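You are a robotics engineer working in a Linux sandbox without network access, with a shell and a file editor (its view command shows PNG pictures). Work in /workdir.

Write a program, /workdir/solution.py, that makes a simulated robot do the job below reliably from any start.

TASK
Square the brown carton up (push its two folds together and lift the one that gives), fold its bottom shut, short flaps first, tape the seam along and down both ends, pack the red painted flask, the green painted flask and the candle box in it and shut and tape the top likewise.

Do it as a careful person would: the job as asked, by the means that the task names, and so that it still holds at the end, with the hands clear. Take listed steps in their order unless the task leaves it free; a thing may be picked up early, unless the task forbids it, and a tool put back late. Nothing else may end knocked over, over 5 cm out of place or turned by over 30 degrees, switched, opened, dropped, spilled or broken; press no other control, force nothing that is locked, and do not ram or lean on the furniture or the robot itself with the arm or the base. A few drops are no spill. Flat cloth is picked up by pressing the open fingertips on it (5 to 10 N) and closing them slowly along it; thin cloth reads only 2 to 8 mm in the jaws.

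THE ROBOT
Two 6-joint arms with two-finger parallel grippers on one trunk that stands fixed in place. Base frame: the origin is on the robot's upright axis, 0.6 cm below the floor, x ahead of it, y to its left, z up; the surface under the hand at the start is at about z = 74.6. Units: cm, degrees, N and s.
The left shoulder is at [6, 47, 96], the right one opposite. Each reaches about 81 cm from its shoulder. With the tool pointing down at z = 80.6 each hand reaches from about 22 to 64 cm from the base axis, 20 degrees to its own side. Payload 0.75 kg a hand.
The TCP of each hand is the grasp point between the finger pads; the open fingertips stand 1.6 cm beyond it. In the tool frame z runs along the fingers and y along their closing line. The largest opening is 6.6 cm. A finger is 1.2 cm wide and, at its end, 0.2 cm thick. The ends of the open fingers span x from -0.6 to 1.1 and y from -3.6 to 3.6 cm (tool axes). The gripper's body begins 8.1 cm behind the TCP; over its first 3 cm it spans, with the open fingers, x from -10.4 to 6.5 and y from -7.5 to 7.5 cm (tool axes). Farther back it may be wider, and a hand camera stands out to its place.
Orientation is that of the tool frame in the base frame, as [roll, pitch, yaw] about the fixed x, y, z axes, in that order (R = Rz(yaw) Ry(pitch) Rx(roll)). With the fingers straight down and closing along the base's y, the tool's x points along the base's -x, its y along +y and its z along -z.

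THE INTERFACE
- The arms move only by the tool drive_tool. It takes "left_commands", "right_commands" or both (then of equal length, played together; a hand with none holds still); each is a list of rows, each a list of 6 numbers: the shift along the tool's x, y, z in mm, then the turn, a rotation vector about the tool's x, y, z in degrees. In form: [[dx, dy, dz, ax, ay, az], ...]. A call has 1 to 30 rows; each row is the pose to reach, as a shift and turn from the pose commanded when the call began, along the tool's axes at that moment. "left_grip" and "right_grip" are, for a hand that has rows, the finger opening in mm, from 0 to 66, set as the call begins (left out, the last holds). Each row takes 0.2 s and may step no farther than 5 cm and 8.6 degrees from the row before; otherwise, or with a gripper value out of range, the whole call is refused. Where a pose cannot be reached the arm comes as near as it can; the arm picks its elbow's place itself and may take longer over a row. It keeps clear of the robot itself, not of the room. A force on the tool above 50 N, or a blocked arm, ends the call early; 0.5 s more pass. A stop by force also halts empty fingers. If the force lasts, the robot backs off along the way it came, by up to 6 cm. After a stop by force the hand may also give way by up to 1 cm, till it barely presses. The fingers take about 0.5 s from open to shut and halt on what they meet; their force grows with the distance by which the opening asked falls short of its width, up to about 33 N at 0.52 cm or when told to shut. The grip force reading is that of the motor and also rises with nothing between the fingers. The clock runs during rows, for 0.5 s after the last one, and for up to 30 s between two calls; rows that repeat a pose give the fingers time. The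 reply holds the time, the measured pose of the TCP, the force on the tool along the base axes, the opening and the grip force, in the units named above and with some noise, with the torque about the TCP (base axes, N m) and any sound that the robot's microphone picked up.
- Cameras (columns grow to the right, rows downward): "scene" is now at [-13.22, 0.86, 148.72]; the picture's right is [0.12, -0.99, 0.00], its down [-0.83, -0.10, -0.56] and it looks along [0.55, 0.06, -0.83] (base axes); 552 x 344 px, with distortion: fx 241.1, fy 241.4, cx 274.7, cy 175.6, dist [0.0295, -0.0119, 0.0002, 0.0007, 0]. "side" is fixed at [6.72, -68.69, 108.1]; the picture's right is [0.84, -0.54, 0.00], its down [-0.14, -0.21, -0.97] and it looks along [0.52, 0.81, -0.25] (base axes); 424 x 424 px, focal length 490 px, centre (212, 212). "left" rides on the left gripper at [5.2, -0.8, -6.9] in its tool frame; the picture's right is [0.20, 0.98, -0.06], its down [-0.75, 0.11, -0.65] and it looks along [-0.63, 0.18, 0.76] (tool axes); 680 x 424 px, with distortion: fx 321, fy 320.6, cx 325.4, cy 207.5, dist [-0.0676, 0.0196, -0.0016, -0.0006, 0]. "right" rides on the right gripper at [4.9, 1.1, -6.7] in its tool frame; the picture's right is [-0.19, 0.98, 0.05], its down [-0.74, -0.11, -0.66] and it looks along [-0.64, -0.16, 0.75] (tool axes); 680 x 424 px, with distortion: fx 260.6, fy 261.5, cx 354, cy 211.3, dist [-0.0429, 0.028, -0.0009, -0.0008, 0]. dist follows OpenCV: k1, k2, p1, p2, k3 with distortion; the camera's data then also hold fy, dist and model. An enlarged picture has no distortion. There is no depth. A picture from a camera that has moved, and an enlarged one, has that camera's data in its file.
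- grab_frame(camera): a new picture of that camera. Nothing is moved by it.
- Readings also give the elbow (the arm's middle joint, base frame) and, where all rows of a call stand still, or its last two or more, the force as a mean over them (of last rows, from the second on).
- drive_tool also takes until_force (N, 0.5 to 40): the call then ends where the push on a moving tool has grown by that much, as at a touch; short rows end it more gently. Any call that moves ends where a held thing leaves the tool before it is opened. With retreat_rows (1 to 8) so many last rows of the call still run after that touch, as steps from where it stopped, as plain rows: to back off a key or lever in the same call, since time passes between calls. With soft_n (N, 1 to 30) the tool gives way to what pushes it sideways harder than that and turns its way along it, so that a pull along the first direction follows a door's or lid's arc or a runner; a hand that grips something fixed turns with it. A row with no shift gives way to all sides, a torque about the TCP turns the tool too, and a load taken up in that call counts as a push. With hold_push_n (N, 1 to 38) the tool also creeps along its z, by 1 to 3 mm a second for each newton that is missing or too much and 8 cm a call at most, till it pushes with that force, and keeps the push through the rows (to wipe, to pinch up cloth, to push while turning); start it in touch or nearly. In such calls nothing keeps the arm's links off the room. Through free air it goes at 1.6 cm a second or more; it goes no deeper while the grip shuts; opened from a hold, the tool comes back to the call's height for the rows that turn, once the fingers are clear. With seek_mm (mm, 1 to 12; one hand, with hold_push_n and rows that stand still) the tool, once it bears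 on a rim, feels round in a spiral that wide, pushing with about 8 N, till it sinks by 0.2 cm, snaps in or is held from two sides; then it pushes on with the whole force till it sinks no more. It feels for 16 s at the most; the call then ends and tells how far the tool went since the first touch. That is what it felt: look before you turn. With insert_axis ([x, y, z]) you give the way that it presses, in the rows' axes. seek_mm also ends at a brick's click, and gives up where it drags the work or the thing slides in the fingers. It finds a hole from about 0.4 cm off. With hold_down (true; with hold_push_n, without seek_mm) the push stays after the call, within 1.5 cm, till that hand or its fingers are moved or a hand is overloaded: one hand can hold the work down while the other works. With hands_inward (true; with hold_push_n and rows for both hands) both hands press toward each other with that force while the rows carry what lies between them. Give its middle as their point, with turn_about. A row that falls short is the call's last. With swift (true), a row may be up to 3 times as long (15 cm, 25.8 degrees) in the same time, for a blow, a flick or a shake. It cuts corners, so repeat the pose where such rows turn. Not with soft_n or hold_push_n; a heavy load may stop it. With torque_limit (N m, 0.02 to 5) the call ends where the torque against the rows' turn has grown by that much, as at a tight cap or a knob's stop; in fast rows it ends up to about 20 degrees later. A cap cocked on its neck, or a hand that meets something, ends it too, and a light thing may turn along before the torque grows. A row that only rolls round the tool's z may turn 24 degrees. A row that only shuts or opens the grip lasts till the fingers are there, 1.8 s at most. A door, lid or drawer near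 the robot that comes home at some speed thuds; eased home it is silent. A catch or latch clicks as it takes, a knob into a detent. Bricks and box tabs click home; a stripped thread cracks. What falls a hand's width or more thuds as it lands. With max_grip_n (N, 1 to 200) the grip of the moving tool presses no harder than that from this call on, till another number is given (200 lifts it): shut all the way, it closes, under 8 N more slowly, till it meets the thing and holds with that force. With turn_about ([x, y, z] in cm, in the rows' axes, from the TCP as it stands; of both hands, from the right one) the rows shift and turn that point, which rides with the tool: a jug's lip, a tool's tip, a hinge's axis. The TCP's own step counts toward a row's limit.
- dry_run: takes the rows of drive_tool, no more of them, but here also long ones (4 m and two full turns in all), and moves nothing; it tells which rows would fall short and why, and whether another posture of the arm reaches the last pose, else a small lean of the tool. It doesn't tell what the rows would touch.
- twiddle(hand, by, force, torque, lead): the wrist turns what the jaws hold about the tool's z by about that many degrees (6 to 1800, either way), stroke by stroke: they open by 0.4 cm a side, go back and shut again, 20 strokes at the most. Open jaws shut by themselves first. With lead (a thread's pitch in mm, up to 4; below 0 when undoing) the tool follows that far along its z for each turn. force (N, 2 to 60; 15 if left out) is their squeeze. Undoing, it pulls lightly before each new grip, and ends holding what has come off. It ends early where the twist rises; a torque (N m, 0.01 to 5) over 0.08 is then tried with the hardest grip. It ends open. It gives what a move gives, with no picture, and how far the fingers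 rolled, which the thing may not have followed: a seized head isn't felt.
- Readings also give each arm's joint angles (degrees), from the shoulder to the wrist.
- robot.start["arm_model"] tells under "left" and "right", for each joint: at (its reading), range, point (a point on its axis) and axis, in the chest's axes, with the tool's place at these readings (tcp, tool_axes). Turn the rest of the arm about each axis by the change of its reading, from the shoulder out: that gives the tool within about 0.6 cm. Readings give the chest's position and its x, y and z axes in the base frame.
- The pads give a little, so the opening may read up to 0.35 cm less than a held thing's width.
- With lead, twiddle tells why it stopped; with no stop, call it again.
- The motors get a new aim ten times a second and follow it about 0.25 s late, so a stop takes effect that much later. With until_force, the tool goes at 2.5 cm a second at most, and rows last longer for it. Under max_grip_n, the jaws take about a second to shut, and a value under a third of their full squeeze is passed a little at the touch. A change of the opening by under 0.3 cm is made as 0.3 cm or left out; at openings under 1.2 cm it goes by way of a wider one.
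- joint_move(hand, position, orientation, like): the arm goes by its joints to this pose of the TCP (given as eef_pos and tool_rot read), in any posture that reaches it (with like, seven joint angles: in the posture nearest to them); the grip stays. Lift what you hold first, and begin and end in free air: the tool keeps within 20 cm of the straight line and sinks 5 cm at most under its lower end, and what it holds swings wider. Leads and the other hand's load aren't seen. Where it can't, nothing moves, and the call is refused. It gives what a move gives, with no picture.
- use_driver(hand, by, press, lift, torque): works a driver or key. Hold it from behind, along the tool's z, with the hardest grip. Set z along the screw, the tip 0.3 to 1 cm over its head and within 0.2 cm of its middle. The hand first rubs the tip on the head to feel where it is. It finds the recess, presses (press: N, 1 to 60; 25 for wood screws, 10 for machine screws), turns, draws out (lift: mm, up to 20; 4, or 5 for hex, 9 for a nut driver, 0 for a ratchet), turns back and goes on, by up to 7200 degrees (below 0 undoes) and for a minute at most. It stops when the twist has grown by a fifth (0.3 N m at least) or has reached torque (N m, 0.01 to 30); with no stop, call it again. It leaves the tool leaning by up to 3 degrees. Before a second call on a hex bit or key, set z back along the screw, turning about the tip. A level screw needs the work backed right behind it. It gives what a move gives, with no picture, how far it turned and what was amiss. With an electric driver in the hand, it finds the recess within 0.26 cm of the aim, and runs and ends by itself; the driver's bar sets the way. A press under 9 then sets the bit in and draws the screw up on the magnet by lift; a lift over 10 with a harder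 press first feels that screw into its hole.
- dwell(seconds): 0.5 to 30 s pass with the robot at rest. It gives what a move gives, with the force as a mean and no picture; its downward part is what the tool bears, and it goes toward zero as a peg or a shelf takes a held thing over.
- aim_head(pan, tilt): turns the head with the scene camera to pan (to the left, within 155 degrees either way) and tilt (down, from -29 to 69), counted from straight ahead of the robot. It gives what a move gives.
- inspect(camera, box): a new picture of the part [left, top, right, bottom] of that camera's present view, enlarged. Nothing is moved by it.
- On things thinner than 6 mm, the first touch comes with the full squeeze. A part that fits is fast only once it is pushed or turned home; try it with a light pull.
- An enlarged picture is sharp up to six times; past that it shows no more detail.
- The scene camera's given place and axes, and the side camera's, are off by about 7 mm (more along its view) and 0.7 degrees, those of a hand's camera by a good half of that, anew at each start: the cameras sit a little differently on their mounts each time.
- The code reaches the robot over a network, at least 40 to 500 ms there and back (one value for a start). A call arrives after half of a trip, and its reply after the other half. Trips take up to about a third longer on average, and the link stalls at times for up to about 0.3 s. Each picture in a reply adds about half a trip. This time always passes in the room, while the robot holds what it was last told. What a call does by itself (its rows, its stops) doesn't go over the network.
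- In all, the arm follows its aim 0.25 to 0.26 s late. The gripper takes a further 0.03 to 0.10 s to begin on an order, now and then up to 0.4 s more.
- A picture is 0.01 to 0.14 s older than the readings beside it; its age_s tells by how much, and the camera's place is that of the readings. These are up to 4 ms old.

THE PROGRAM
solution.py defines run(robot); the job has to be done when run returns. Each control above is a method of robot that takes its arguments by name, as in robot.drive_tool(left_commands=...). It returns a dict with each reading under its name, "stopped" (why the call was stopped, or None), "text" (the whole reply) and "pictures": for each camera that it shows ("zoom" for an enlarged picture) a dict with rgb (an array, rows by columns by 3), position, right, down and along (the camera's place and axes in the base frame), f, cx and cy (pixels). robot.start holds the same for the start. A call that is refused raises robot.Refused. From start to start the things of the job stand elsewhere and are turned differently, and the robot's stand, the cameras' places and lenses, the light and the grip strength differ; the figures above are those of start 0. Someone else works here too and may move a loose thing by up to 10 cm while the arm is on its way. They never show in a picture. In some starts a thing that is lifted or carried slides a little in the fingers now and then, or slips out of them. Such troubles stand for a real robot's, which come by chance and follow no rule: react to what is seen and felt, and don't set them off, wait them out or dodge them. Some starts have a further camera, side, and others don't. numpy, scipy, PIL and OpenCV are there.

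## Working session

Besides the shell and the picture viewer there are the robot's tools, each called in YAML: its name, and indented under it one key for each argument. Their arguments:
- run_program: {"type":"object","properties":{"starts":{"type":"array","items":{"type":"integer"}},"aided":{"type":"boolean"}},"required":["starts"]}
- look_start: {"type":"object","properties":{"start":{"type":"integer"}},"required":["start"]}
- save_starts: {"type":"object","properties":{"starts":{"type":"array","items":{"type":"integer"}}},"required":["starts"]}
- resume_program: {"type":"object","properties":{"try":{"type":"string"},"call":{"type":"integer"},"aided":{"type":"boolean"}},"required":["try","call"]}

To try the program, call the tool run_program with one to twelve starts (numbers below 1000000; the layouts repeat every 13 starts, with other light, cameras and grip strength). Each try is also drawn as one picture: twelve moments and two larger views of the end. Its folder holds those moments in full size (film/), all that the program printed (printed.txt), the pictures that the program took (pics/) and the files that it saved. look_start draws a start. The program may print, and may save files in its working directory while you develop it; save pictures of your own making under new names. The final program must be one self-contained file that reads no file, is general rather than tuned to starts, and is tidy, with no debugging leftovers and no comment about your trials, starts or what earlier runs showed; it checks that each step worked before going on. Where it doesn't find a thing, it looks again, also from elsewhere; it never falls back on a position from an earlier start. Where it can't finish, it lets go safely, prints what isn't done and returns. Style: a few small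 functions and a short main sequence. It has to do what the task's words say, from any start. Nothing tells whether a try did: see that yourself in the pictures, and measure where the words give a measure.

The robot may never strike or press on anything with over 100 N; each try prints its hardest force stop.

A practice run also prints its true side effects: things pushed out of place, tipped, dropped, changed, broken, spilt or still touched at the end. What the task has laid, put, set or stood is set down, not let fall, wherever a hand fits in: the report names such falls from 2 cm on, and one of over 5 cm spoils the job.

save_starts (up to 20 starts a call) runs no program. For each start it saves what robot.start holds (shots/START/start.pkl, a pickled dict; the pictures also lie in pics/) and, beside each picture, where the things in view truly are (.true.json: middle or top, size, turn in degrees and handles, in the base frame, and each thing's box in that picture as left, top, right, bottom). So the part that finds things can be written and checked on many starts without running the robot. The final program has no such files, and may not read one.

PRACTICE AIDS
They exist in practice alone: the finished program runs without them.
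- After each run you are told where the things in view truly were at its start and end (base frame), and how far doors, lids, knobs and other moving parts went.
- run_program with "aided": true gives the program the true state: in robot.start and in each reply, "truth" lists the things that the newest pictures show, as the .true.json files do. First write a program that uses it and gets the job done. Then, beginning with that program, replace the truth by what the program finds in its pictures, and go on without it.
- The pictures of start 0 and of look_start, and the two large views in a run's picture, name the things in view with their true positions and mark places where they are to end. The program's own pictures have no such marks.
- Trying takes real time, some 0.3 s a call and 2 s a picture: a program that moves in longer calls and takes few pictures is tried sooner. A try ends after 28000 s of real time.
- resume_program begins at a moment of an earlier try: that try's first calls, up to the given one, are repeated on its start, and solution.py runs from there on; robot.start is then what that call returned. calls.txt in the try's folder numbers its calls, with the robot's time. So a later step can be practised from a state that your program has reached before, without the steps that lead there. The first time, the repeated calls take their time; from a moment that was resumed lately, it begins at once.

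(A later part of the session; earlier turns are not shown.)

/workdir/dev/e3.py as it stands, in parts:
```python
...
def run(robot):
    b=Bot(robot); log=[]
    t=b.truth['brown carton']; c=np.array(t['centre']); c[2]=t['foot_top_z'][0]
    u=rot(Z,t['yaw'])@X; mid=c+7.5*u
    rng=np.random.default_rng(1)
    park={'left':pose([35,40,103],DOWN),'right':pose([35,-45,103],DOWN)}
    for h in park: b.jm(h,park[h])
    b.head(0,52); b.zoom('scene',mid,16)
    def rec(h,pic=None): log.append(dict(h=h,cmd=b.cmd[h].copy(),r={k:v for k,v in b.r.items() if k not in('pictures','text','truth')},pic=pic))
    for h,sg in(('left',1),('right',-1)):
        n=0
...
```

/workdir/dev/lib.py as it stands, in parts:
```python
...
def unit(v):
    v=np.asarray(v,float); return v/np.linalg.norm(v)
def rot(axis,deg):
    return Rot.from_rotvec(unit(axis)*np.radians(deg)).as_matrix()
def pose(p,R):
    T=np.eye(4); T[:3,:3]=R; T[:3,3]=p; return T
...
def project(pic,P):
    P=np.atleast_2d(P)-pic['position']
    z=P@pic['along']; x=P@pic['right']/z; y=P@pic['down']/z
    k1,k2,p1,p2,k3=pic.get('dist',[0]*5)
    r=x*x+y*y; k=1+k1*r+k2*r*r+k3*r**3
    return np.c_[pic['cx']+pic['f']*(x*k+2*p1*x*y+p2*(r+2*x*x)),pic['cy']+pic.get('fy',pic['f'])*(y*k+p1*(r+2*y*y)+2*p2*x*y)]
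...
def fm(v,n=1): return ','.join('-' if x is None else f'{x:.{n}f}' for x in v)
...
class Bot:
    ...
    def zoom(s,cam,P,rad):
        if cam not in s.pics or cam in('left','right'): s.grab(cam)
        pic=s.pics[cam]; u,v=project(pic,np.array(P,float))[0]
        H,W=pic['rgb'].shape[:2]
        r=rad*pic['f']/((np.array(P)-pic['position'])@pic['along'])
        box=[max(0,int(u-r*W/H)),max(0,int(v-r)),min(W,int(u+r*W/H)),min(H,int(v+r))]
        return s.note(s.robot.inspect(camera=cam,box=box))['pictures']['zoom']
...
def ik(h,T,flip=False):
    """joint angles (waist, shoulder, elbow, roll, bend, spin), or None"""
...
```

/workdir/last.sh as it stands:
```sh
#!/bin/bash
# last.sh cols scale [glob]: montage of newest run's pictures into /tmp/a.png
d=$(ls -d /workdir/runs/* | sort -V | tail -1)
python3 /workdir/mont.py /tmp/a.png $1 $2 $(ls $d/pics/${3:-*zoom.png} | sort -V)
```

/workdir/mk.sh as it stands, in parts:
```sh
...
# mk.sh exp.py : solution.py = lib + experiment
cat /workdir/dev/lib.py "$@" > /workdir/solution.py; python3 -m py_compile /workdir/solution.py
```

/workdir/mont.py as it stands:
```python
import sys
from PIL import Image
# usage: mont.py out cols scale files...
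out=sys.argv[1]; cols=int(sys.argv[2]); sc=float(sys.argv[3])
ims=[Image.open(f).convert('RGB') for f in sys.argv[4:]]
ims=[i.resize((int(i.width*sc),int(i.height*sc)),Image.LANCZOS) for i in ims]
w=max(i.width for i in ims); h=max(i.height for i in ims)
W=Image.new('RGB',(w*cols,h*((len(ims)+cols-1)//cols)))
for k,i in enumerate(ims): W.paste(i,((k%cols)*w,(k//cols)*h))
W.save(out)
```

run_program:
  starts: [2,18,36]
  aided: true

```text
start 2: the program ran to its end; ended at 175 s after 151 calls; force stops 0; side effects: none; picture: runs/006_start2/film.png
truly, at the start (base frame, cm): brown carton middle [45.2, -2.1, 75.1], turned -90.0 degrees; red painted flask middle [49.3, 22.9, 77.1], turned 73.0 degrees; brown carton inside top [41.2, -2.1, 82.8], turned -90.0 degrees; green painted flask middle [41.1, 27.8, 77.1], turned -84.0 degrees; candle box middle [57.5, 23.0, 77.0], turned -122.0 degrees; order tray middle [49.0, 24.3, 75.8], turned -99.0 degrees; brown carton back bottom flap middle [36.7, -17.1, 76.0], turned to 0.0 degrees (shut 90.0, open 0.0); brown carton front bottom flap middle [36.8, -2.1, 75.1], turned to 0.0 degrees (shut 90.0, open 0.0); brown carton left bottom flap middle [37.2, 0.4, 75.8], turned to 0.0 degrees (shut 90.0, open 0.0); brown carton right bottom flap middle [37.1, -19.6, 75.4], turned to -0.0 degrees (shut 90.0, open 0.0); brown carton back wall middle [45.1, -17.1, 76.0], turned to 178.0 degrees (shut 90.0, open 0.0); brown carton left wall middle [45.2, 0.4, 75.8], turned to 2.0 degrees (shut 90.0, open 0.0); brown carton back top flap middle [53.5, -17.2, 76.0], turned to 0.0 degrees (shut 90.0, open 0.0); brown carton left top flap middle [53.2, 0.3, 75.8], turned to 0.0 degrees (shut 90.0, open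 0.0); brown carton front top flap middle [53.6, -2.2, 75.1], turned to 0.0 degrees (shut 90.0, open 0.0); checked cloth middle [71.2, 49.9, 77.0], its own corners [[78.0, 49.3, 78.0], [76.5, 41.9, 75.1], [77.1, 43.8, 77.8], [67.5, 60.9, 75.0]], 22% lying open
truly, at the end (base frame, cm): brown carton middle [45.2, -2.1, 75.1], turned -90.0 degrees; red painted flask middle [49.3, 22.9, 77.1], turned 73.0 degrees; brown carton inside top [41.2, -2.1, 82.8], turned -90.0 degrees; green painted flask middle [41.1, 27.8, 77.1], turned -84.0 degrees; candle box middle [57.5, 23.0, 77.0], turned -122.0 degrees; red tape gun middle [47.0, -41.7, 77.8], turned -9.0 degrees; order tray middle [49.0, 24.3, 75.8], turned -99.0 degrees; brown carton right bottom flap middle [37.1, -19.6, 75.4], turned to -0.0 degrees (shut 90.0, open 0.0); brown carton right wall middle [45.1, -19.7, 75.4], turned to 2.0 degrees (shut 90.0, open 0.0); brown carton back bottom flap middle [36.7, -17.1, 76.0], turned to 0.0 degrees (shut 90.0, open 0.0); brown carton back wall middle [45.1, -17.1, 76.0], turned to 178.0 degrees (shut 90.0, open 0.0); yellow t-shirt middle [61.2, -67.8, 78.6], its own corners (two of the hem, then the upper outer ends) [[53.0, -66.0, 75.1], [62.2, -65.2, 75.1], [61.8, -78.1, 75.0], [56.2, -59.8, 75.1]], the middle of its top edge [69.3, -75.6, 75.6], 17% lying open; brown carton back top flap middle [53.5, -17.2, 76.0], turned to 0.0 degrees (shut 90.0, open 0.0)
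truly, parts that move: brown carton back bottom flap turns from 90 (shut) to 0 (open) degrees: 0 at the start, 0 to 0 on the way, 0 at the end; brown carton front bottom flap turns from 90 (shut) to 0 (open) degrees: 0 at the start, 0 to 0 on the way, 0 at the end; brown carton left bottom flap turns from 90 (shut) to 0 (open) degrees: 0 at the start, 0 to 0 on the way, 0 at the end; brown carton right bottom flap turns from 90 (shut) to 0 (open) degrees: -0 at the start, -0 to -0 on the way, -0 at the end; brown carton back wall turns from 90 (shut) to 0 (open) degrees: 178 at the start, 178 to 178 on the way, 178 at the end; brown carton left wall turns from 90 (shut) to 0 (open) degrees: 2 at the start, 2 to 2 on the way, 2 at the end; brown carton back top flap turns from 90 (shut) to 0 (open) degrees: 0 at the start, 0 to 0 on the way, 0 at the end; brown carton left top flap turns from 90 (shut) to 0 (open) degrees: 0 at the start, 0 to 0 on the way, 0 at the end
  TXT left hand out of reach, approached as far as the arm can: row 3 (row 3: the arm is stretched; short by 0.5 cm and 2.0 degrees)

start 18: the program ran to its end; ended at 161 s after 151 calls; force stops 0; side effects: none; picture: runs/006_start18/film.png
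truly, at the start (base frame, cm): brown carton middle [47.4, 0.3, 75.0], turned -85.0 degrees; red painted flask middle [43.1, 28.6, 76.9], turned 75.0 degrees; brown carton inside top [43.5, 0.0, 82.7], turned -85.0 degrees; green painted flask middle [51.6, 26.0, 76.9], turned 78.0 degrees; candle box middle [60.5, 27.0, 76.8], turned -13.0 degrees; order tray middle [52.5, 26.0, 75.7], turned -92.0 degrees; brown carton left bottom flap middle [39.2, 2.1, 75.7], turned to 0.0 degrees (shut 90.0, open 0.0); brown carton front bottom flap middle [39.1, -0.4, 75.0], turned to 0.0 degrees (shut 90.0, open 0.0); brown carton back bottom flap middle [40.5, -15.4, 75.9], turned to 0.0 degrees (shut 90.0, open 0.0); brown carton left wall middle [47.2, 2.8, 75.7], turned to 2.0 degrees (shut 90.0, open 0.0); brown carton back wall middle [48.8, -14.6, 75.9], turned to 178.0 degrees (shut 90.0, open 0.0); brown carton left top flap middle [55.1, 3.6, 75.7], turned to 0.0 degrees (shut 90.0, open 0.0); brown carton front top flap middle [55.8, 1.1, 75.0], turned to 0.0 degrees (shut 90.0, open 0.0); brown carton back top flap middle [57.2, -13.8, 75.9], turned to 0.0 degrees (shut 90.0, open 0.0); checked cloth middle [71.2, 51.7, 76.9], its own corners [[77.9, 51.4, 77.9], [76.7, 43.8, 75.0], [77.3, 45.8, 77.7], [67.1, 62.6, 74.9]], 22% lying open
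truly, at the end (base frame, cm): brown carton middle [47.4, 0.3, 75.0], turned -85.0 degrees; red painted flask middle [43.1, 28.6, 76.9], turned 75.0 degrees; brown carton inside top [43.5, 0.0, 82.7], turned -85.0 degrees; green painted flask middle [51.6, 26.0, 76.9], turned 78.0 degrees; candle box middle [60.5, 27.0, 76.8], turned -13.0 degrees; red tape gun middle [49.5, -38.3, 77.7], turned 9.0 degrees; order tray middle [52.5, 26.0, 75.7], turned -92.0 degrees; brown carton right bottom flap middle [41.1, -17.8, 75.3], turned to -0.0 degrees (shut 90.0, open 0.0); brown carton back bottom flap middle [40.5, -15.4, 75.9], turned to 0.0 degrees (shut 90.0, open 0.0); brown carton right wall middle [49.1, -17.1, 75.3], turned to 2.0 degrees (shut 90.0, open 0.0); brown carton back wall middle [48.8, -14.6, 75.9], turned to 178.0 degrees (shut 90.0, open 0.0); yellow t-shirt middle [64.6, -66.3, 78.5], its own corners (two of the hem, then the upper outer ends) [[56.3, -64.6, 75.0], [65.5, -63.5, 75.0], [65.5, -76.5, 74.9], [59.4, -58.4, 75.0]], the middle of its top edge [72.9, -73.8, 75.5], 17% lying open
truly, parts that move: brown carton left bottom flap turns from 90 (shut) to 0 (open) degrees: 0 at the start, 0 to 0 on the way, 0 at the end; brown carton front bottom flap turns from 90 (shut) to 0 (open) degrees: 0 at the start, 0 to 0 on the way, 0 at the end; brown carton back bottom flap turns from 90 (shut) to 0 (open) degrees: 0 at the start, 0 to 0 on the way, 0 at the end; brown carton left wall turns from 90 (shut) to 0 (open) degrees: 2 at the start, 2 to 2 on the way, 2 at the end; brown carton back wall turns from 90 (shut) to 0 (open) degrees: 178 at the start, 178 to 178 on the way, 178 at the end; brown carton left top flap turns from 90 (shut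) to 0 (open) degrees: 0 at the start, 0 to 0 on the way, 0 at the end; brown carton front top flap turns from 90 (shut) to 0 (open) degrees: 0 at the start, 0 to 0 on the way, 0 at the end; brown carton back top flap turns from 90 (shut) to 0 (open) degrees: 0 at the start, 0 to 0 on the way, 0 at the end
  TXT left hand out of reach, approached as far as the arm can: row 3 (row 3: the arm is stretched; short by 1.4 cm and 4.0 degrees)

start 36: the program ran to its end; ended at 170 s after 151 calls; force stops 0; side effects: none; picture: runs/006_start36/film.png
truly, at the start (base frame, cm): brown carton middle [41.9, -7.1, 73.8], turned -88.0 degrees; red painted flask middle [36.4, 18.4, 75.8], turned 90.0 degrees; brown carton inside top [38.0, -7.3, 81.5], turned -88.0 degrees; green painted flask middle [45.2, 17.8, 75.8], turned -101.0 degrees; candle box middle [54.1, 17.4, 75.6], turned 82.0 degrees; order tray middle [45.1, 18.8, 74.5], turned -93.0 degrees; brown carton left bottom flap middle [33.9, -4.9, 74.5], turned to 0.0 degrees (shut 90.0, open 0.0); brown carton front bottom flap middle [33.6, -7.4, 73.8], turned to 0.0 degrees (shut 90.0, open 0.0); brown carton left wall middle [41.9, -4.6, 74.5], turned to 2.0 degrees (shut 90.0, open 0.0); brown carton back bottom flap middle [34.1, -22.4, 74.7], turned to 0.0 degrees (shut 90.0, open 0.0); brown carton right bottom flap middle [34.6, -24.9, 74.1], turned to -0.0 degrees (shut 90.0, open 0.0); brown carton back wall middle [42.5, -22.1, 74.7], turned to 178.0 degrees (shut 90.0, open 0.0); brown carton left top flap middle [49.8, -4.3, 74.5], turned to 0.0 degrees (shut 90.0, open 0.0); brown carton front top flap middle [50.3, -6.8, 73.8], turned to 0.0 degrees (shut 90.0, open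 0.0); brown carton back top flap middle [50.9, -21.8, 74.7], turned to 0.0 degrees (shut 90.0, open 0.0); checked cloth middle [65.9, 44.7, 75.7], its own corners [[72.7, 44.3, 76.7], [71.4, 36.8, 73.8], [72.0, 38.8, 76.5], [61.9, 55.5, 73.7]], 22% lying open
truly, at the end (base frame, cm): brown carton middle [41.9, -7.1, 73.8], turned -88.0 degrees; red painted flask middle [36.4, 18.4, 75.8], turned 90.0 degrees; brown carton inside top [38.0, -7.3, 81.5], turned -88.0 degrees; green painted flask middle [45.2, 17.8, 75.8], turned -101.0 degrees; candle box middle [54.1, 17.4, 75.6], turned 82.0 degrees; red tape gun middle [41.9, -44.6, 76.5], turned 52.0 degrees; brown carton right bottom flap middle [34.6, -24.9, 74.1], turned to -0.0 degrees (shut 90.0, open 0.0); brown carton back bottom flap middle [34.1, -22.4, 74.7], turned to 0.0 degrees (shut 90.0, open 0.0); brown carton right wall middle [42.6, -24.6, 74.1], turned to 2.0 degrees (shut 90.0, open 0.0); brown carton back wall middle [42.5, -22.1, 74.7], turned to 178.0 degrees (shut 90.0, open 0.0); order tray middle [45.1, 18.8, 74.5], turned -93.0 degrees; brown carton back top flap middle [50.9, -21.8, 74.7], turned to 0.0 degrees (shut 90.0, open 0.0); checked cloth middle [65.9, 44.7, 75.7], its own corners [[72.7, 44.3, 76.7], [71.4, 36.8, 73.8], [72.0, 38.8, 76.5], [61.9, 55.5, 73.7]], 22% lying open; yellow t-shirt middle [59.3, -73.3, 77.4], its own corners (two of the hem, then the upper outer ends) [[50.9, -71.7, 73.8], [60.1, -70.6, 73.8], [60.1, -83.5, 73.8], [54.0, -65.4, 73.8]], the middle of its top edge [67.5, -80.8, 74.3], 17% lying open
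truly, parts that move: brown carton left bottom flap turns from 90 (shut) to 0 (open) degrees: 0 at the start, 0 to 0 on the way, 0 at the end; brown carton front bottom flap turns from 90 (shut) to 0 (open) degrees: 0 at the start, 0 to 0 on the way, 0 at the end; brown carton left wall turns from 90 (shut) to 0 (open) degrees: 2 at the start, 2 to 2 on the way, 2 at the end; brown carton back bottom flap turns from 90 (shut) to 0 (open) degrees: 0 at the start, 0 to 0 on the way, 0 at the end; brown carton right bottom flap turns from 90 (shut) to 0 (open) degrees: -0 at the start, -0 to -0 on the way, -0 at the end; brown carton back wall turns from 90 (shut) to 0 (open) degrees: 178 at the start, 178 to 178 on the way, 178 at the end; brown carton left top flap turns from 90 (shut) to 0 (open) degrees: 0 at the start, 0 to 0 on the way, 0 at the end; brown carton front top flap turns from 90 (shut) to 0 (open) degrees: 0 at the start, 0 to 0 on the way, 0 at the end
  TXT left hand out of reach, approached as far as the arm can: row 3 (row 3: the arm is stretched; short by 0.8 cm and 3.0 degrees)
```

```bash
cd /workdir; ls runs runs/*36; ./last.sh 6 0.4 '[0-9]*[1-9]_[lr]*.png'
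```

```text
runs:
002_start5
003_start5
004_start2
005_start2
006_start18
006_start2
006_start36

runs/006_start36:
cal.pkl
calls.txt
film
film.png
pics
printed.txt
solution.py
```

View /tmp/a.png

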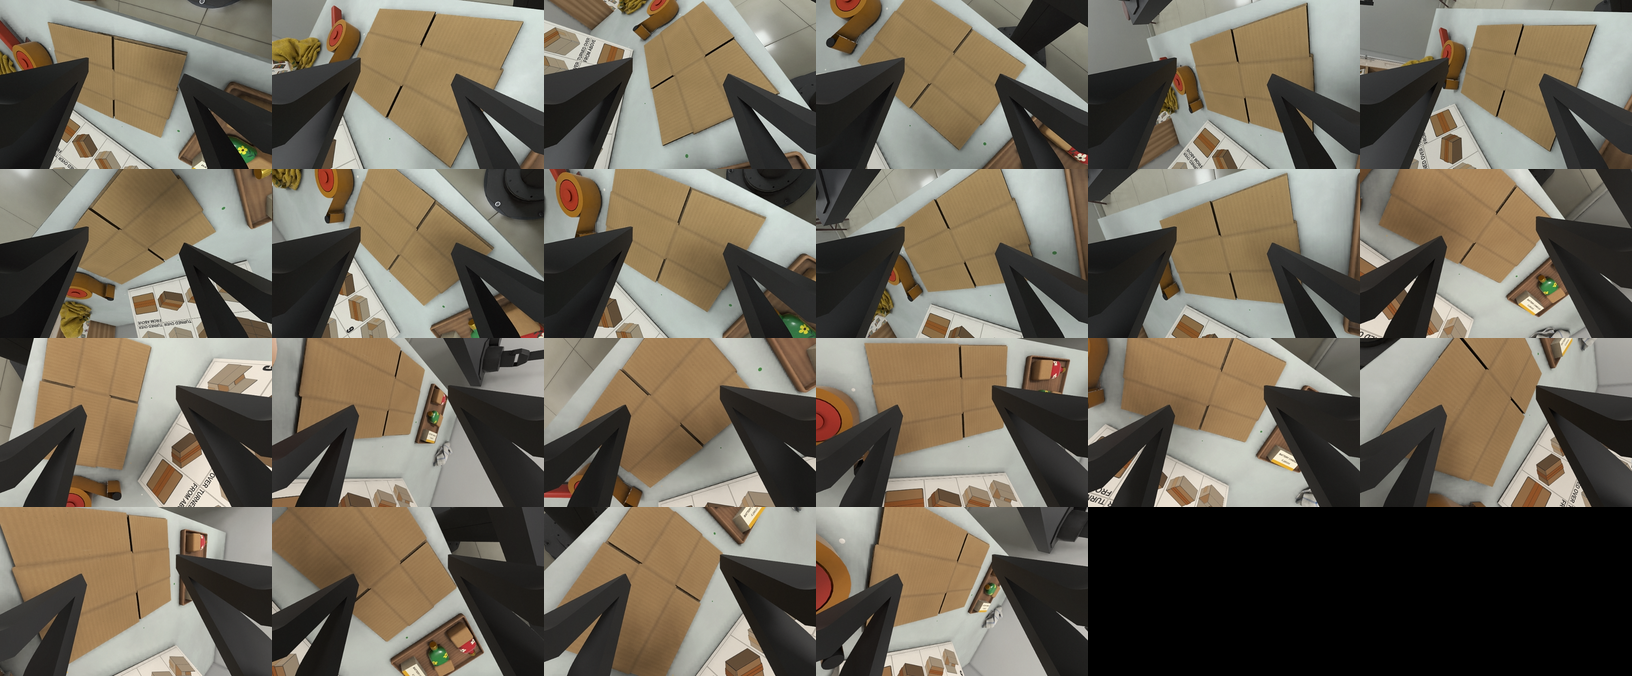

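```bash
cd /workdir; cat >> dev/lib.py <<'E'

def fk(h,q,frames=False):
    sg=1 if h=='left' else -1
    S=np.array([6,47*sg,96.]); A=rot(Z,-sg*q[0]); B=A@rot(Y,q[1]+11.3); E=S+30.58*B[:,2]
    C=A@rot(Y,q[1]+q[3]); W=E+30*C[:,2]; D=C@rot(Z,-sg*q[4]); F=D@rot(Y,q[5]); G=F@rot(Z,-sg*q[6])
    T=pose(W+20*G[:,2],G)
    if frames: return T,[(S,-sg*Z),(S,A[:,1]),(E,A[:,1]),(W,-sg*C[:,2]),(W,D[:,1]),(W,-sg*G[:,2])]
    return T
E
cat > dev/an1.py <<'E'
import sys; sys.path.insert(0,'dev')
from lib import *
import pickle,glob
J=[0,1,3,4,5,6]
for f in sorted(glob.glob('runs/006*/cal.pkl')):
    D=pickle.load(open(f,'rb'))
    for h in('left','right'):
        L=[l for l in D['log'] if l['h']==h and l['pic'] is None]
        rows=[]
        for i,l in enumerate(L):
            if i%5==0: continue
            qs=[ik(h,L[k]['cmd']) for k in range(i-i%5,i+1)]
            if any(q is None or q[3]<25 for q in qs): continue
            qc=qs[-1]; qp=qs[-2]
            M=pose(l['r'][h+'_eef_pos'],Rot.from_euler('xyz',l['r'][h+'_tool_rot'],degrees=True).as_matrix())
            qm=ik(h,M)
            if qm is None: continue
            T,fr=fk(h,qc,True)
            # gravity lever arms: elbow, wrist, tcp
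            g=[[np.cross(p-o,-Z)@a for p in(fr[2][0],fr[3][0],T[:3,3])] for o,a in fr]
            rows.append(((qm-qc)[J],(qc-qp)[J],np.array(g)))
        e=np.array([r[0] for r in rows]); d=np.array([r[1] for r in rows]); g=np.array([r[2] for r in rows])
        out=''
        for j in range(6):
            m=abs(d[:,j])>1.5
            cols={0:[],1:[0,1,2],2:[1,2],3:[2],4:[2],5:[]}[j]
            A=np.c_[np.sign(d[m,j]),np.ones(m.sum()),g[m,j][:,cols]/30]
            x=np.linalg.lstsq(A,e[m,j],rcond=None)[0]
            out+=f' |j{j} {fm(x,2)} s{np.std(A@x-e[m,j]):.2f}'
        print(f[8:16],h[0],out)
E
python3 dev/an1.py
```

```text
_start18 l  |j0 -0.11,0.03 s0.15 |j1 -0.85,1.03,1.69,-0.72,0.08 s0.21 |j2 -0.56,-0.95,0.76,0.67 s0.34 |j3 -0.31,-0.09,0.41 s0.19 |j4 -0.28,0.06,0.13 s0.26 |j5 -0.26,0.06 s0.24
_start18 r  |j0 -0.12,0.00 s0.14 |j1 -0.89,1.38,1.49,-0.86,0.03 s0.23 |j2 -0.55,-1.15,1.86,0.06 s0.40 |j3 -0.28,-0.00,0.62 s0.17 |j4 -0.28,-0.14,0.69 s0.25 |j5 -0.25,-0.00 s0.24
_start2/ l  |j0 -0.12,-0.01 s0.11 |j1 -0.86,0.23,-0.02,0.68,-0.08 s0.18 |j2 -0.48,-0.06,-0.14,0.55 s0.26 |j3 -0.27,-0.05,0.60 s0.22 |j4 -0.32,0.04,0.35 s0.20 |j5 -0.26,0.04 s0.22
_start2/ r  |j0 -0.14,0.01 s0.07 |j1 -0.85,-0.26,-0.85,1.70,-0.54 s0.18 |j2 -0.53,0.67,0.15,-0.37 s0.26 |j3 -0.23,-0.00,0.73 s0.14 |j4 -0.25,0.03,0.50 s0.19 |j5 -0.26,0.06 s0.20
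_start36 l  |j0 -0.12,0.01 s0.09 |j1 -0.89,0.05,-0.10,0.15,0.50 s0.16 |j2 -0.54,1.34,0.12,-0.84 s0.34 |j3 -0.35,-0.02,0.71 s0.22 |j4 -0.27,0.04,0.23 s0.26 |j5 -0.28,0.00 s0.22
_start36 r  |j0 -0.13,0.01 s0.13 |j1 -0.81,0.01,-0.11,0.67,-0.02 s0.20 |j2 -0.52,-0.50,0.87,0.27 s0.34 |j3 -0.23,-0.07,0.67 s0.12 |j4 -0.22,-0.06,0.27 s0.21 |j5 -0.21,0.07 s0.23
```

```bash
cd /workdir; cat > dev/vis.py <<'E'
import sys; sys.path.insert(0,'/workdir/dev')
from lib import *
import pickle,glob
from PIL import Image
def load(f):
    p=json.load(open(f[:-4]+'.json'))
    for k in('position','right','down','along'): p[k]=np.array(p[k])
    p['rgb']=np.array(Image.open(f).convert('RGB')); return p
def rect(pic,o,a,b,wa,wb,ppc):
    i,j=np.meshgrid(np.arange(int(wa*ppc)),np.arange(int(wb*ppc)))
    P=o+(i.reshape(-1,1)/ppc)*a+(j.reshape(-1,1)/ppc)*b
    uv=project(pic,P).reshape(*i.shape,2).astype(np.float32)
    return cv2.remap(pic['rgb'],uv[...,0]-.5,uv[...,1]-.5,cv2.INTER_CUBIC)
def grid(im,ppc,a0,b0,sa=1,sb=1,every=2):
    im=im.copy()
    for k in range(0,int(im.shape[1]/ppc)+1):
        for m in range(0,int(im.shape[0]/ppc)+1):
            cv2.circle(im,(int(k*ppc),int(m*ppc)),1,(0,0,255),-1)
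        if k%every==0: cv2.putText(im,str(a0+sa*k),(int(k*ppc)-5,12),0,.4,(0,0,255))
    for m in range(0,int(im.shape[0]/ppc)+1,every): cv2.putText(im,str(b0+sb*m),(0,int(m*ppc)+4),0,.4,(0,0,255))
    return im
def save(im,f='/tmp/a.png'): Image.fromarray(im).save(f)
def tile(ims,cols):
    h=max(i.shape[0] for i in ims); w=max(i.shape[1] for i in ims)
    W=np.zeros((h*((len(ims)+cols-1)//cols),w*cols,3),np.uint8)
    for k,i in enumerate(ims): W[(k//cols)*h:(k//cols)*h+i.shape[0],(k%cols)*w:(k%cols)*w+i.shape[1]]=i
    return W
E
cat > /tmp/t.py <<'E'
import sys; sys.path.insert(0,'/workdir/dev')
from vis import *
p=load(glob.glob('runs/006_start2/pics/*zoom.png')[0])
u=rot(Z,-90.3)@X; v=np.cross(Z,u); c=np.array([45.2,-2.1,76.1])
a=grid(rect(p,c-13*u+15*v,u,-v,41,30,25),25,-13,15,1,-1)
p=load(sorted(glob.glob('runs/003_start5/pics/*zoom.png'))[3])
u=rot(Z,9)@X; v=np.cross(Z,u); c=np.array([49.5,-38.3,80.1])
b=grid(rect(p,c+17*u+10*v,-v,-u,20,34,22),22,10,17,-1,-1)
save(np.hstack([a[:748],b[:748]]))
E
python3 /tmp/t.py
```

```text
(no output)
```

View /tmp/a.png

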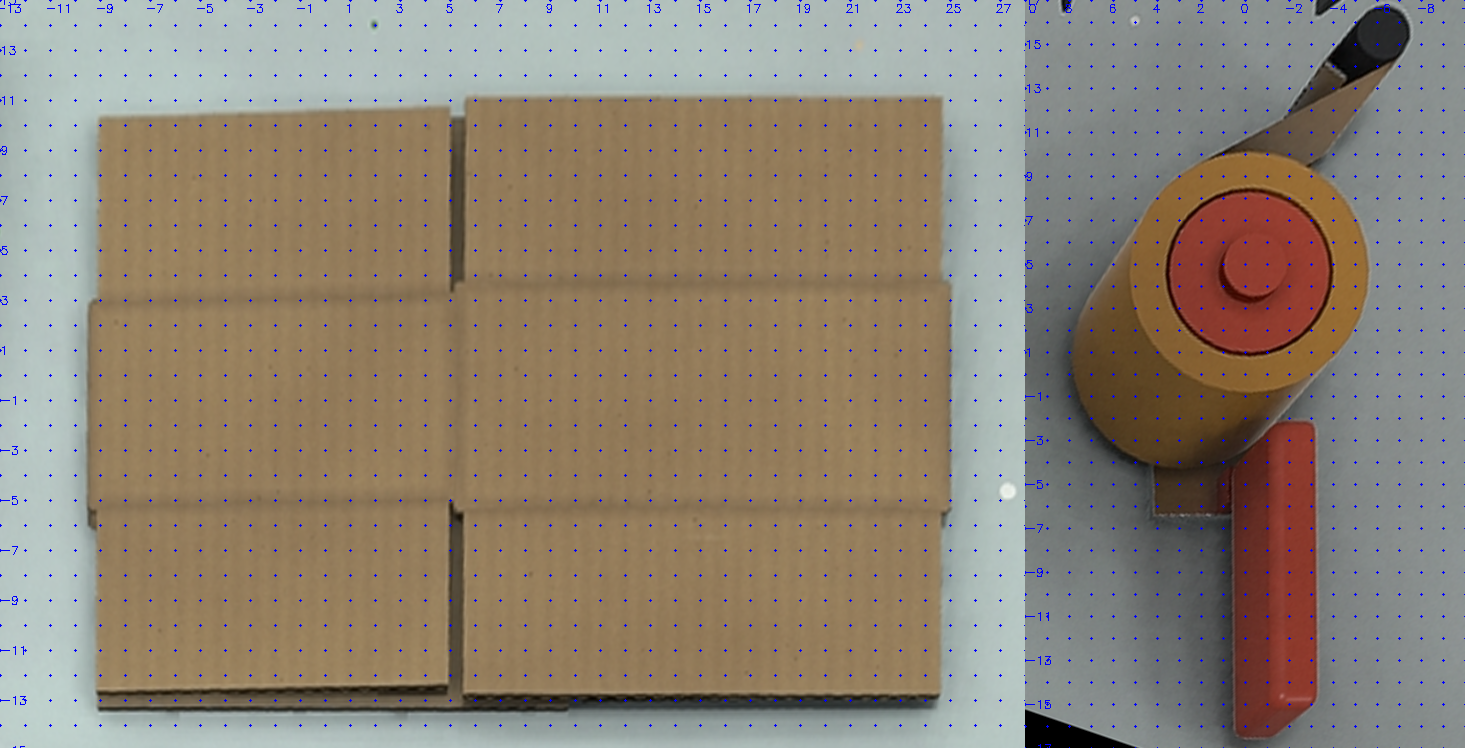

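```bash
cd /workdir; cat > dev/an2.py <<'E'
import sys; sys.path.insert(0,'/workdir/dev')
from vis import *
from scipy.optimize import least_squares
from scipy.ndimage import map_coordinates
def ztop(u): return 1.23 if u>5 else 1.23-(5-u)*0.035
segs=[]
for s in(1,-1):
    segs+=[((5.5,12.07*s),(24.5,12.07*s),(0,s)),((-9.5,11.72*s),(4.5,11.72*s),(0,s)),((24.7,5*s),(24.7,11.8*s),(1,0)),((-9.7,5*s),(-9.7,11.5*s),(-1,0)),((5.3,5*s),(5.3,11.5*s),(-1,0)),((4.7,5*s),(4.7,11.5*s),(1,0))]
segs+=[((25,-4),(25,4),(1,0)),((-10,-4),(-10,4),(-1,0))]
pts=[];nrm=[];slot=[]
for a,b,n in segs:
    for t in np.linspace(0,1,int(np.hypot(a[0]-b[0],a[1]-b[1])*1.5)):
        x,y=np.array(a)*(1-t)+np.array(b)*t; pts.append([x,y,ztop(x)]); nrm.append([*n,0]); slot.append(n[1]==0 and abs(x-5)<1)
pts=np.array(pts); nrm=np.array(nrm); slot=np.array(slot)
def moved(pic,x,about):
    R=Rot.from_rotvec(x[3:],degrees=True).as_matrix(); p=dict(pic)
    p['position']=about+R@(pic['position']-about)+x[:3]
    for k in('right','down','along'): p[k]=R@pic[k]
    return p
def fit(pic,P,N,about):
    im=cv2.GaussianBlur(pic['rgb'].astype(np.float32),(0,0),.8)
    x=np.zeros(6)
    L=np.log(im+8)
    uv=project(pic,P.mean(0)+(P-P.mean(0))*.5); ok=(uv[:,0]>0)&(uv[:,0]<im.shape[1]-1)&(uv[:,1]>0)&(uv[:,1]<im.shape[0]-1)
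    cs=L[uv[ok,1].astype(int),uv[ok,0].astype(int)]; cs=cs[cs[:,0]-cs[:,2]>.25]; ref=np.median(cs,0)
    D=L-ref; lum=D.mean(2); ch=np.linalg.norm(D-lum[...,None],axis=2)
    S=np.exp(-(ch/.14)**2-(np.minimum(lum+.1,0)/.35)**2).astype(np.float32)
    dark=cv2.dilate(cv2.morphologyEx(((im.max(2)<90)&(im[...,0]-im[...,2]<18)).astype(np.uint8),cv2.MORPH_OPEN,np.ones((9,9))),np.ones((7,7)))
    for w in(40,40,30,20,12,8,5,4,3):
        p=moved(pic,x,about); uv=project(p,P); n=project(p,P+.1*N)-uv; t=project(p,P+.1*np.cross(Z,N))-uv
        t/=np.linalg.norm(t,axis=1)[:,None]; n-=t*(n*t).sum(1)[:,None]; n/=np.linalg.norm(n,axis=1)[:,None]
        s=np.arange(-w,w+.1,.25); q=uv[:,None]+s[None,:,None]*n[:,None]-.5
        if w>8:
            Sb=cv2.GaussianBlur(cv2.morphologyEx(S,cv2.MORPH_CLOSE,np.ones((11,11))),(0,0),1.5); g=-np.gradient(map_coordinates(Sb,[q[...,1],q[...,0]],order=1,mode='nearest'),axis=1); th=.02
        else:
            g=np.linalg.norm([np.gradient(map_coordinates(im[...,k],[q[...,1],q[...,0]],order=3,mode='nearest'),axis=1) for k in range(3)],axis=0); th=2
            Sp=map_coordinates(S,[q[...,1],q[...,0]],order=1,mode='nearest'); g*=np.minimum.accumulate(np.c_[np.repeat(Sp[:,:1],6,1),Sp[:,:-6]],axis=1)>.5
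        k=g.argmax(1); e=uv+s[k][:,None]*n
        ok=(g.max(1)>th)&(e[:,0]>3)&(e[:,0]<im.shape[1]-3)&(e[:,1]>3)&(e[:,1]<im.shape[0]-3)&(k>0)&(k<len(s)-1)
        if w>8: ok&=~slot
        ok[ok]&=dark[e[ok,1].astype(int),e[ok,0].astype(int)]==0
        r=least_squares(lambda x:np.r_[((project(moved(pic,x,about),P[ok])-e[ok])*n[ok]).sum(1),x[:3]*w/4,x[3:]*w/30],x,loss='soft_l1',f_scale=w/8); x=r.x
    vis=pic['rgb'].copy()
    for a in project(moved(pic,x,about),P): cv2.circle(vis,(int(a[0]),int(a[1])),1,(255,0,0),-1)
    for a in project(pic,P): cv2.circle(vis,(int(a[0]),int(a[1])),1,(0,0,255),-1)
    return x,np.median(abs(r.fun[:-6])),ok.mean(),vis
if __name__=='__main__':
  out={}
  for f in sorted(glob.glob('runs/006*/cal.pkl')):
    D=pickle.load(open(f,'rb')); T=D['truth']
    c=np.array(T['brown carton']['centre']); c[2]=T['brown carton']['foot_top_z'][0]
    d=np.array(T['back wall']['pivot'])-np.array(T['left wall']['centre']); d[2]=0; u=unit(d); R=np.c_[u,np.cross(Z,u),Z]
    P=c+pts@R.T; N=nrm@R.T; V=[]
    for l in D['log']:
        if l['pic'] is None: continue
        h=l['h']; x,res,fr,vis=fit(l['pic'],P,N,np.array(l['r'][h+'_eef_pos'])); V.append(vis[::2,::2])
        Rt=Rot.from_euler('xyz',l['r'][h+'_tool_rot'],degrees=True).as_matrix()
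        out.setdefault((f[14:16],h),[]).append((x,res,fr,l['r'][h+'_joint angles'],Rt))
        if '36' in f: print(h[0],'base',fm(x),' tool',fm(np.r_[x[:3]@Rt,x[3:]@Rt]),f'{res:.2f} {fr:.2f}','q',fm(l['r'][h+'_joint angles'],0))
  pickle.dump(out,open('/tmp/errs.pkl','wb'))
  save(tile(V[::3],4))
E
python3 dev/an2.py
```

```text
l base 0.8,0.3,-1.2,1.8,2.1,-0.6  tool -0.7,1.0,0.9,-1.6,2.2,-0.5 0.19 0.85 q 62,17,0,101,23,33,40
l base 0.3,-0.2,-0.4,-1.0,1.4,-1.7  tool -0.4,0.1,0.2,0.2,2.4,0.2 0.26 0.85 q 34,52,0,58,63,72,20
l base 1.4,-0.5,-0.3,-2.3,1.0,-1.2  tool -1.0,-0.9,0.7,0.5,2.7,-0.6 0.22 0.95 q 38,23,0,113,105,44,-1
l base -0.1,0.9,-2.1,1.5,2.2,-2.0  tool -1.3,1.6,1.1,-2.9,1.6,-0.2 0.26 0.77 q 42,60,0,17,40,89,74
l base 0.8,-0.4,-0.4,-0.8,2.3,-1.9  tool -0.8,0.4,0.3,2.0,2.4,-0.2 0.25 0.88 q 40,28,0,90,58,58,-20
l base 0.5,-0.3,-0.4,-1.4,1.5,-1.8  tool -0.6,0.1,0.3,1.1,2.5,0.1 0.23 0.93 q 33,37,0,78,66,70,2
l base 0.6,0.4,-1.2,2.1,1.8,-0.1  tool 0.4,0.8,1.2,0.3,2.8,-0.1 0.21 0.72 q 64,28,0,77,-1,56,7
l base 1.0,0.5,-1.4,2.3,1.9,-0.5  tool -1.2,1.0,1.0,-2.8,0.9,-0.5 0.23 0.81 q 64,21,0,88,13,32,77
l base 1.2,0.4,-1.1,1.0,3.2,-1.7  tool -1.4,0.7,0.7,-1.7,3.4,-0.4 0.27 0.69 q 53,32,0,71,28,54,51
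l base 0.4,-0.1,-0.8,0.1,2.3,-1.9  tool -0.3,0.7,0.5,1.5,2.6,0.4 0.22 0.79 q 43,40,0,57,36,80,-4
l base 0.7,-0.0,-0.8,0.1,2.6,-1.9  tool -0.6,0.7,0.4,1.2,3.0,0.2 0.25 0.84 q 45,37,0,68,38,69,4
l base 0.5,0.4,-1.1,2.0,2.0,-0.5  tool 0.2,0.8,1.0,0.4,2.9,0.1 0.07 0.72 q 62,27,0,76,4,63,10
r base -0.2,0.5,-0.6,4.2,-1.9,1.5  tool -0.4,0.4,0.6,-0.9,-4.2,-2.4 0.49 0.69 q 38,24,0,71,6,97,-11
r base -1.4,0.5,-0.0,2.7,-5.0,1.1  tool 1.0,-1.0,0.3,-4.9,0.4,-3.1 0.27 0.71 q 31,29,0,61,22,80,91
r base 0.1,0.2,-1.0,3.3,-4.4,-1.4  tool -0.2,-0.7,0.7,0.4,-4.5,-3.5 0.24 0.69 q 4,39,0,68,39,110,-34
r base 0.1,0.0,-0.8,3.2,-4.3,-0.9  tool -0.2,-0.5,0.5,-0.0,-4.7,-2.8 0.23 0.66 q 13,36,0,78,32,94,-28
r base -0.5,0.4,-0.4,4.5,-1.3,1.5  tool 0.5,0.1,0.5,-3.8,1.3,-2.8 0.25 0.69 q 44,53,0,31,14,107,82
r base 0.3,0.2,-0.6,3.8,-3.0,0.2  tool -0.5,-0.1,0.4,-2.7,-3.2,-2.5 0.28 0.82 q 20,20,0,82,24,95,7
r base -0.0,0.7,-0.7,3.8,-1.2,1.6  tool -0.6,0.6,0.6,-2.0,-2.8,-2.5 0.50 0.65 q 39,35,0,51,7,108,8
r base 0.1,-1.2,-0.8,-1.6,-3.4,-2.2  tool -0.7,-1.1,-0.4,-0.4,-4.2,-1.2 0.22 0.69 q 18,1,0,139,75,44,-13
r base 0.3,-0.2,-0.8,2.2,-4.4,-1.7  tool -0.4,-0.7,0.3,-0.9,-4.5,-2.5 0.23 0.80 q 11,26,0,98,42,85,-18
r base 0.1,0.4,-0.8,4.9,-0.5,2.0  tool -0.7,-0.1,0.7,-0.8,-4.1,-3.3 0.23 0.60 q 41,37,0,56,3,108,-23
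r base -0.1,-0.3,-0.4,2.1,-4.6,-1.6  tool -0.3,-0.4,0.1,-4.4,-2.2,-2.0 0.22 0.67 q 25,16,0,101,46,63,42
r base 0.3,-0.1,-0.9,1.5,-4.9,-1.4  tool -0.1,-0.8,0.5,1.8,-4.4,-2.4 0.24 0.80 q 2,16,0,110,37,82,-52
```

```bash
cd /workdir; cat > dev/an3.py <<'E'
import sys; sys.path.insert(0,'/workdir/dev')
from vis import *
out=pickle.load(open('/tmp/errs.pkl','rb'))
for mode in(0,1):
  for (s,h),L in out.items():
    A=[];y=[]
    for x,res,fr,q,Rt in L:
        if res>.4: continue
        T,F=fk(h,q,True)
        Jm=np.array([np.r_[np.radians(1)*np.cross(a,T[:3,3]-o),a] for o,a in F]).T
        g=np.array([np.cross((F[3][0] if j<3 else T[:3,3])-o,-Z)@a/30 for j,(o,a) in enumerate(F)])
        A.append(np.c_[Jm,np.r_[Rt,np.zeros((3,3))],np.r_[np.zeros((3,3)),Rt],(Jm*g)[:,1:5],np.r_[np.eye(3),np.zeros((3,3))]]); y.append(x)
    A=np.vstack(A); y=np.concatenate(y); w=np.tile([1/.1]*3+[1/.2]*3,len(y)//6)
    pr=np.diag(1/np.array([3]*6+[1]*3+[.3]*3+[1 if mode else 1e-3]*4+[1 if mode else .1]*3))
    p=np.linalg.lstsq(np.r_[A*w[:,None],pr],np.r_[y*w,np.zeros(len(pr))],rcond=None)[0]
    r=(A@p-y).reshape(-1,6)
    print(s,h[0],len(r),'dq',fm(p[:6]),'tool',fm(p[6:12]),'sag',fm(p[12:16]),'base',fm(p[16:]),'res',fm(r.std(0),2))
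E
python3 dev/an3.py
```

```text
18 l 12 dq 0.9,0.1,-0.2,-2.9,-1.3,-1.6 tool -0.9,0.1,0.9,-0.2,0.7,0.0 sag 0.0,-0.0,0.0,-0.0 base -0.2,0.0,-0.1 res 0.43,0.12,0.22,0.18,0.66,0.22
18 r 12 dq 0.8,0.8,-0.6,-3.5,1.5,-2.1 tool -0.1,-0.1,0.2,0.2,0.3,-0.0 sag -0.0,-0.0,0.0,0.0 base 0.2,0.3,0.1 res 0.13,0.06,0.09,0.13,0.28,0.08
2/ l 12 dq -0.2,0.4,-0.5,1.8,-0.8,-5.2 tool -0.5,0.1,0.2,0.4,-0.1,0.1 sag 0.0,-0.0,0.0,-0.0 base 0.1,0.2,-0.0 res 0.23,0.10,0.15,0.23,0.37,0.26
2/ r 9 dq 0.1,0.4,-0.5,-0.6,0.8,1.9 tool -0.0,-0.4,-0.1,0.5,0.5,0.0 sag -0.0,-0.0,0.0,0.0 base 0.1,-0.0,0.1 res 0.15,0.08,0.12,0.14,0.31,0.08
36 l 12 dq -0.5,1.3,-1.2,1.3,3.0,-0.9 tool -0.8,0.1,0.7,-0.2,-0.1,0.0 sag 0.0,-0.0,-0.0,0.0 base 0.3,0.3,0.1 res 0.24,0.14,0.22,0.27,0.36,0.24
36 r 10 dq -0.2,-0.8,1.2,1.7,-3.9,-3.0 tool 0.0,-0.7,0.3,-0.4,-0.4,-0.0 sag 0.0,0.0,0.0,0.0 base -0.6,-0.2,-0.1 res 0.30,0.10,0.15,0.18,0.56,0.17
18 l 12 dq 0.2,-1.0,2.9,-2.1,-1.0,-2.3 tool -0.9,0.0,1.2,-0.4,0.8,0.0 sag 0.6,-3.2,1.7,-1.1 base -0.4,-0.2,-0.1 res 0.36,0.13,0.21,0.14,0.64,0.26
18 r 12 dq 0.4,-0.5,0.6,-3.2,1.5,-2.5 tool -0.1,-0.2,0.2,0.2,0.3,-0.0 sag 0.3,-0.2,1.1,0.2 base 0.5,0.8,-0.1 res 0.10,0.05,0.07,0.11,0.22,0.09
2/ l 12 dq -0.1,0.2,0.7,2.1,-0.8,-5.2 tool -0.6,0.0,0.4,0.4,-0.1,0.1 sag 0.2,-1.3,0.7,-0.6 base 0.2,0.6,0.2 res 0.22,0.10,0.14,0.18,0.38,0.23
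2/ r 9 dq 0.2,0.5,0.7,-0.4,0.7,1.9 tool -0.0,-0.4,0.1,0.4,0.5,0.0 sag 0.1,-1.3,0.6,0.5 base 0.2,-0.2,0.5 res 0.14,0.07,0.12,0.07,0.30,0.07
36 l 12 dq 0.2,1.4,-0.7,1.0,3.0,-0.2 tool -0.7,-0.0,1.0,0.0,-0.2,0.0 sag 0.3,-1.4,-0.5,1.0 base 0.8,1.2,0.4 res 0.23,0.08,0.19,0.16,0.34,0.24
36 r 10 dq -0.7,0.4,-0.6,1.5,-4.0,-3.4 tool -0.1,-0.7,0.1,-0.3,-0.2,-0.0 sag -0.1,0.7,-0.4,-0.3 base -1.5,0.1,0.2 res 0.27,0.12,0.08,0.19,0.53,0.17
```

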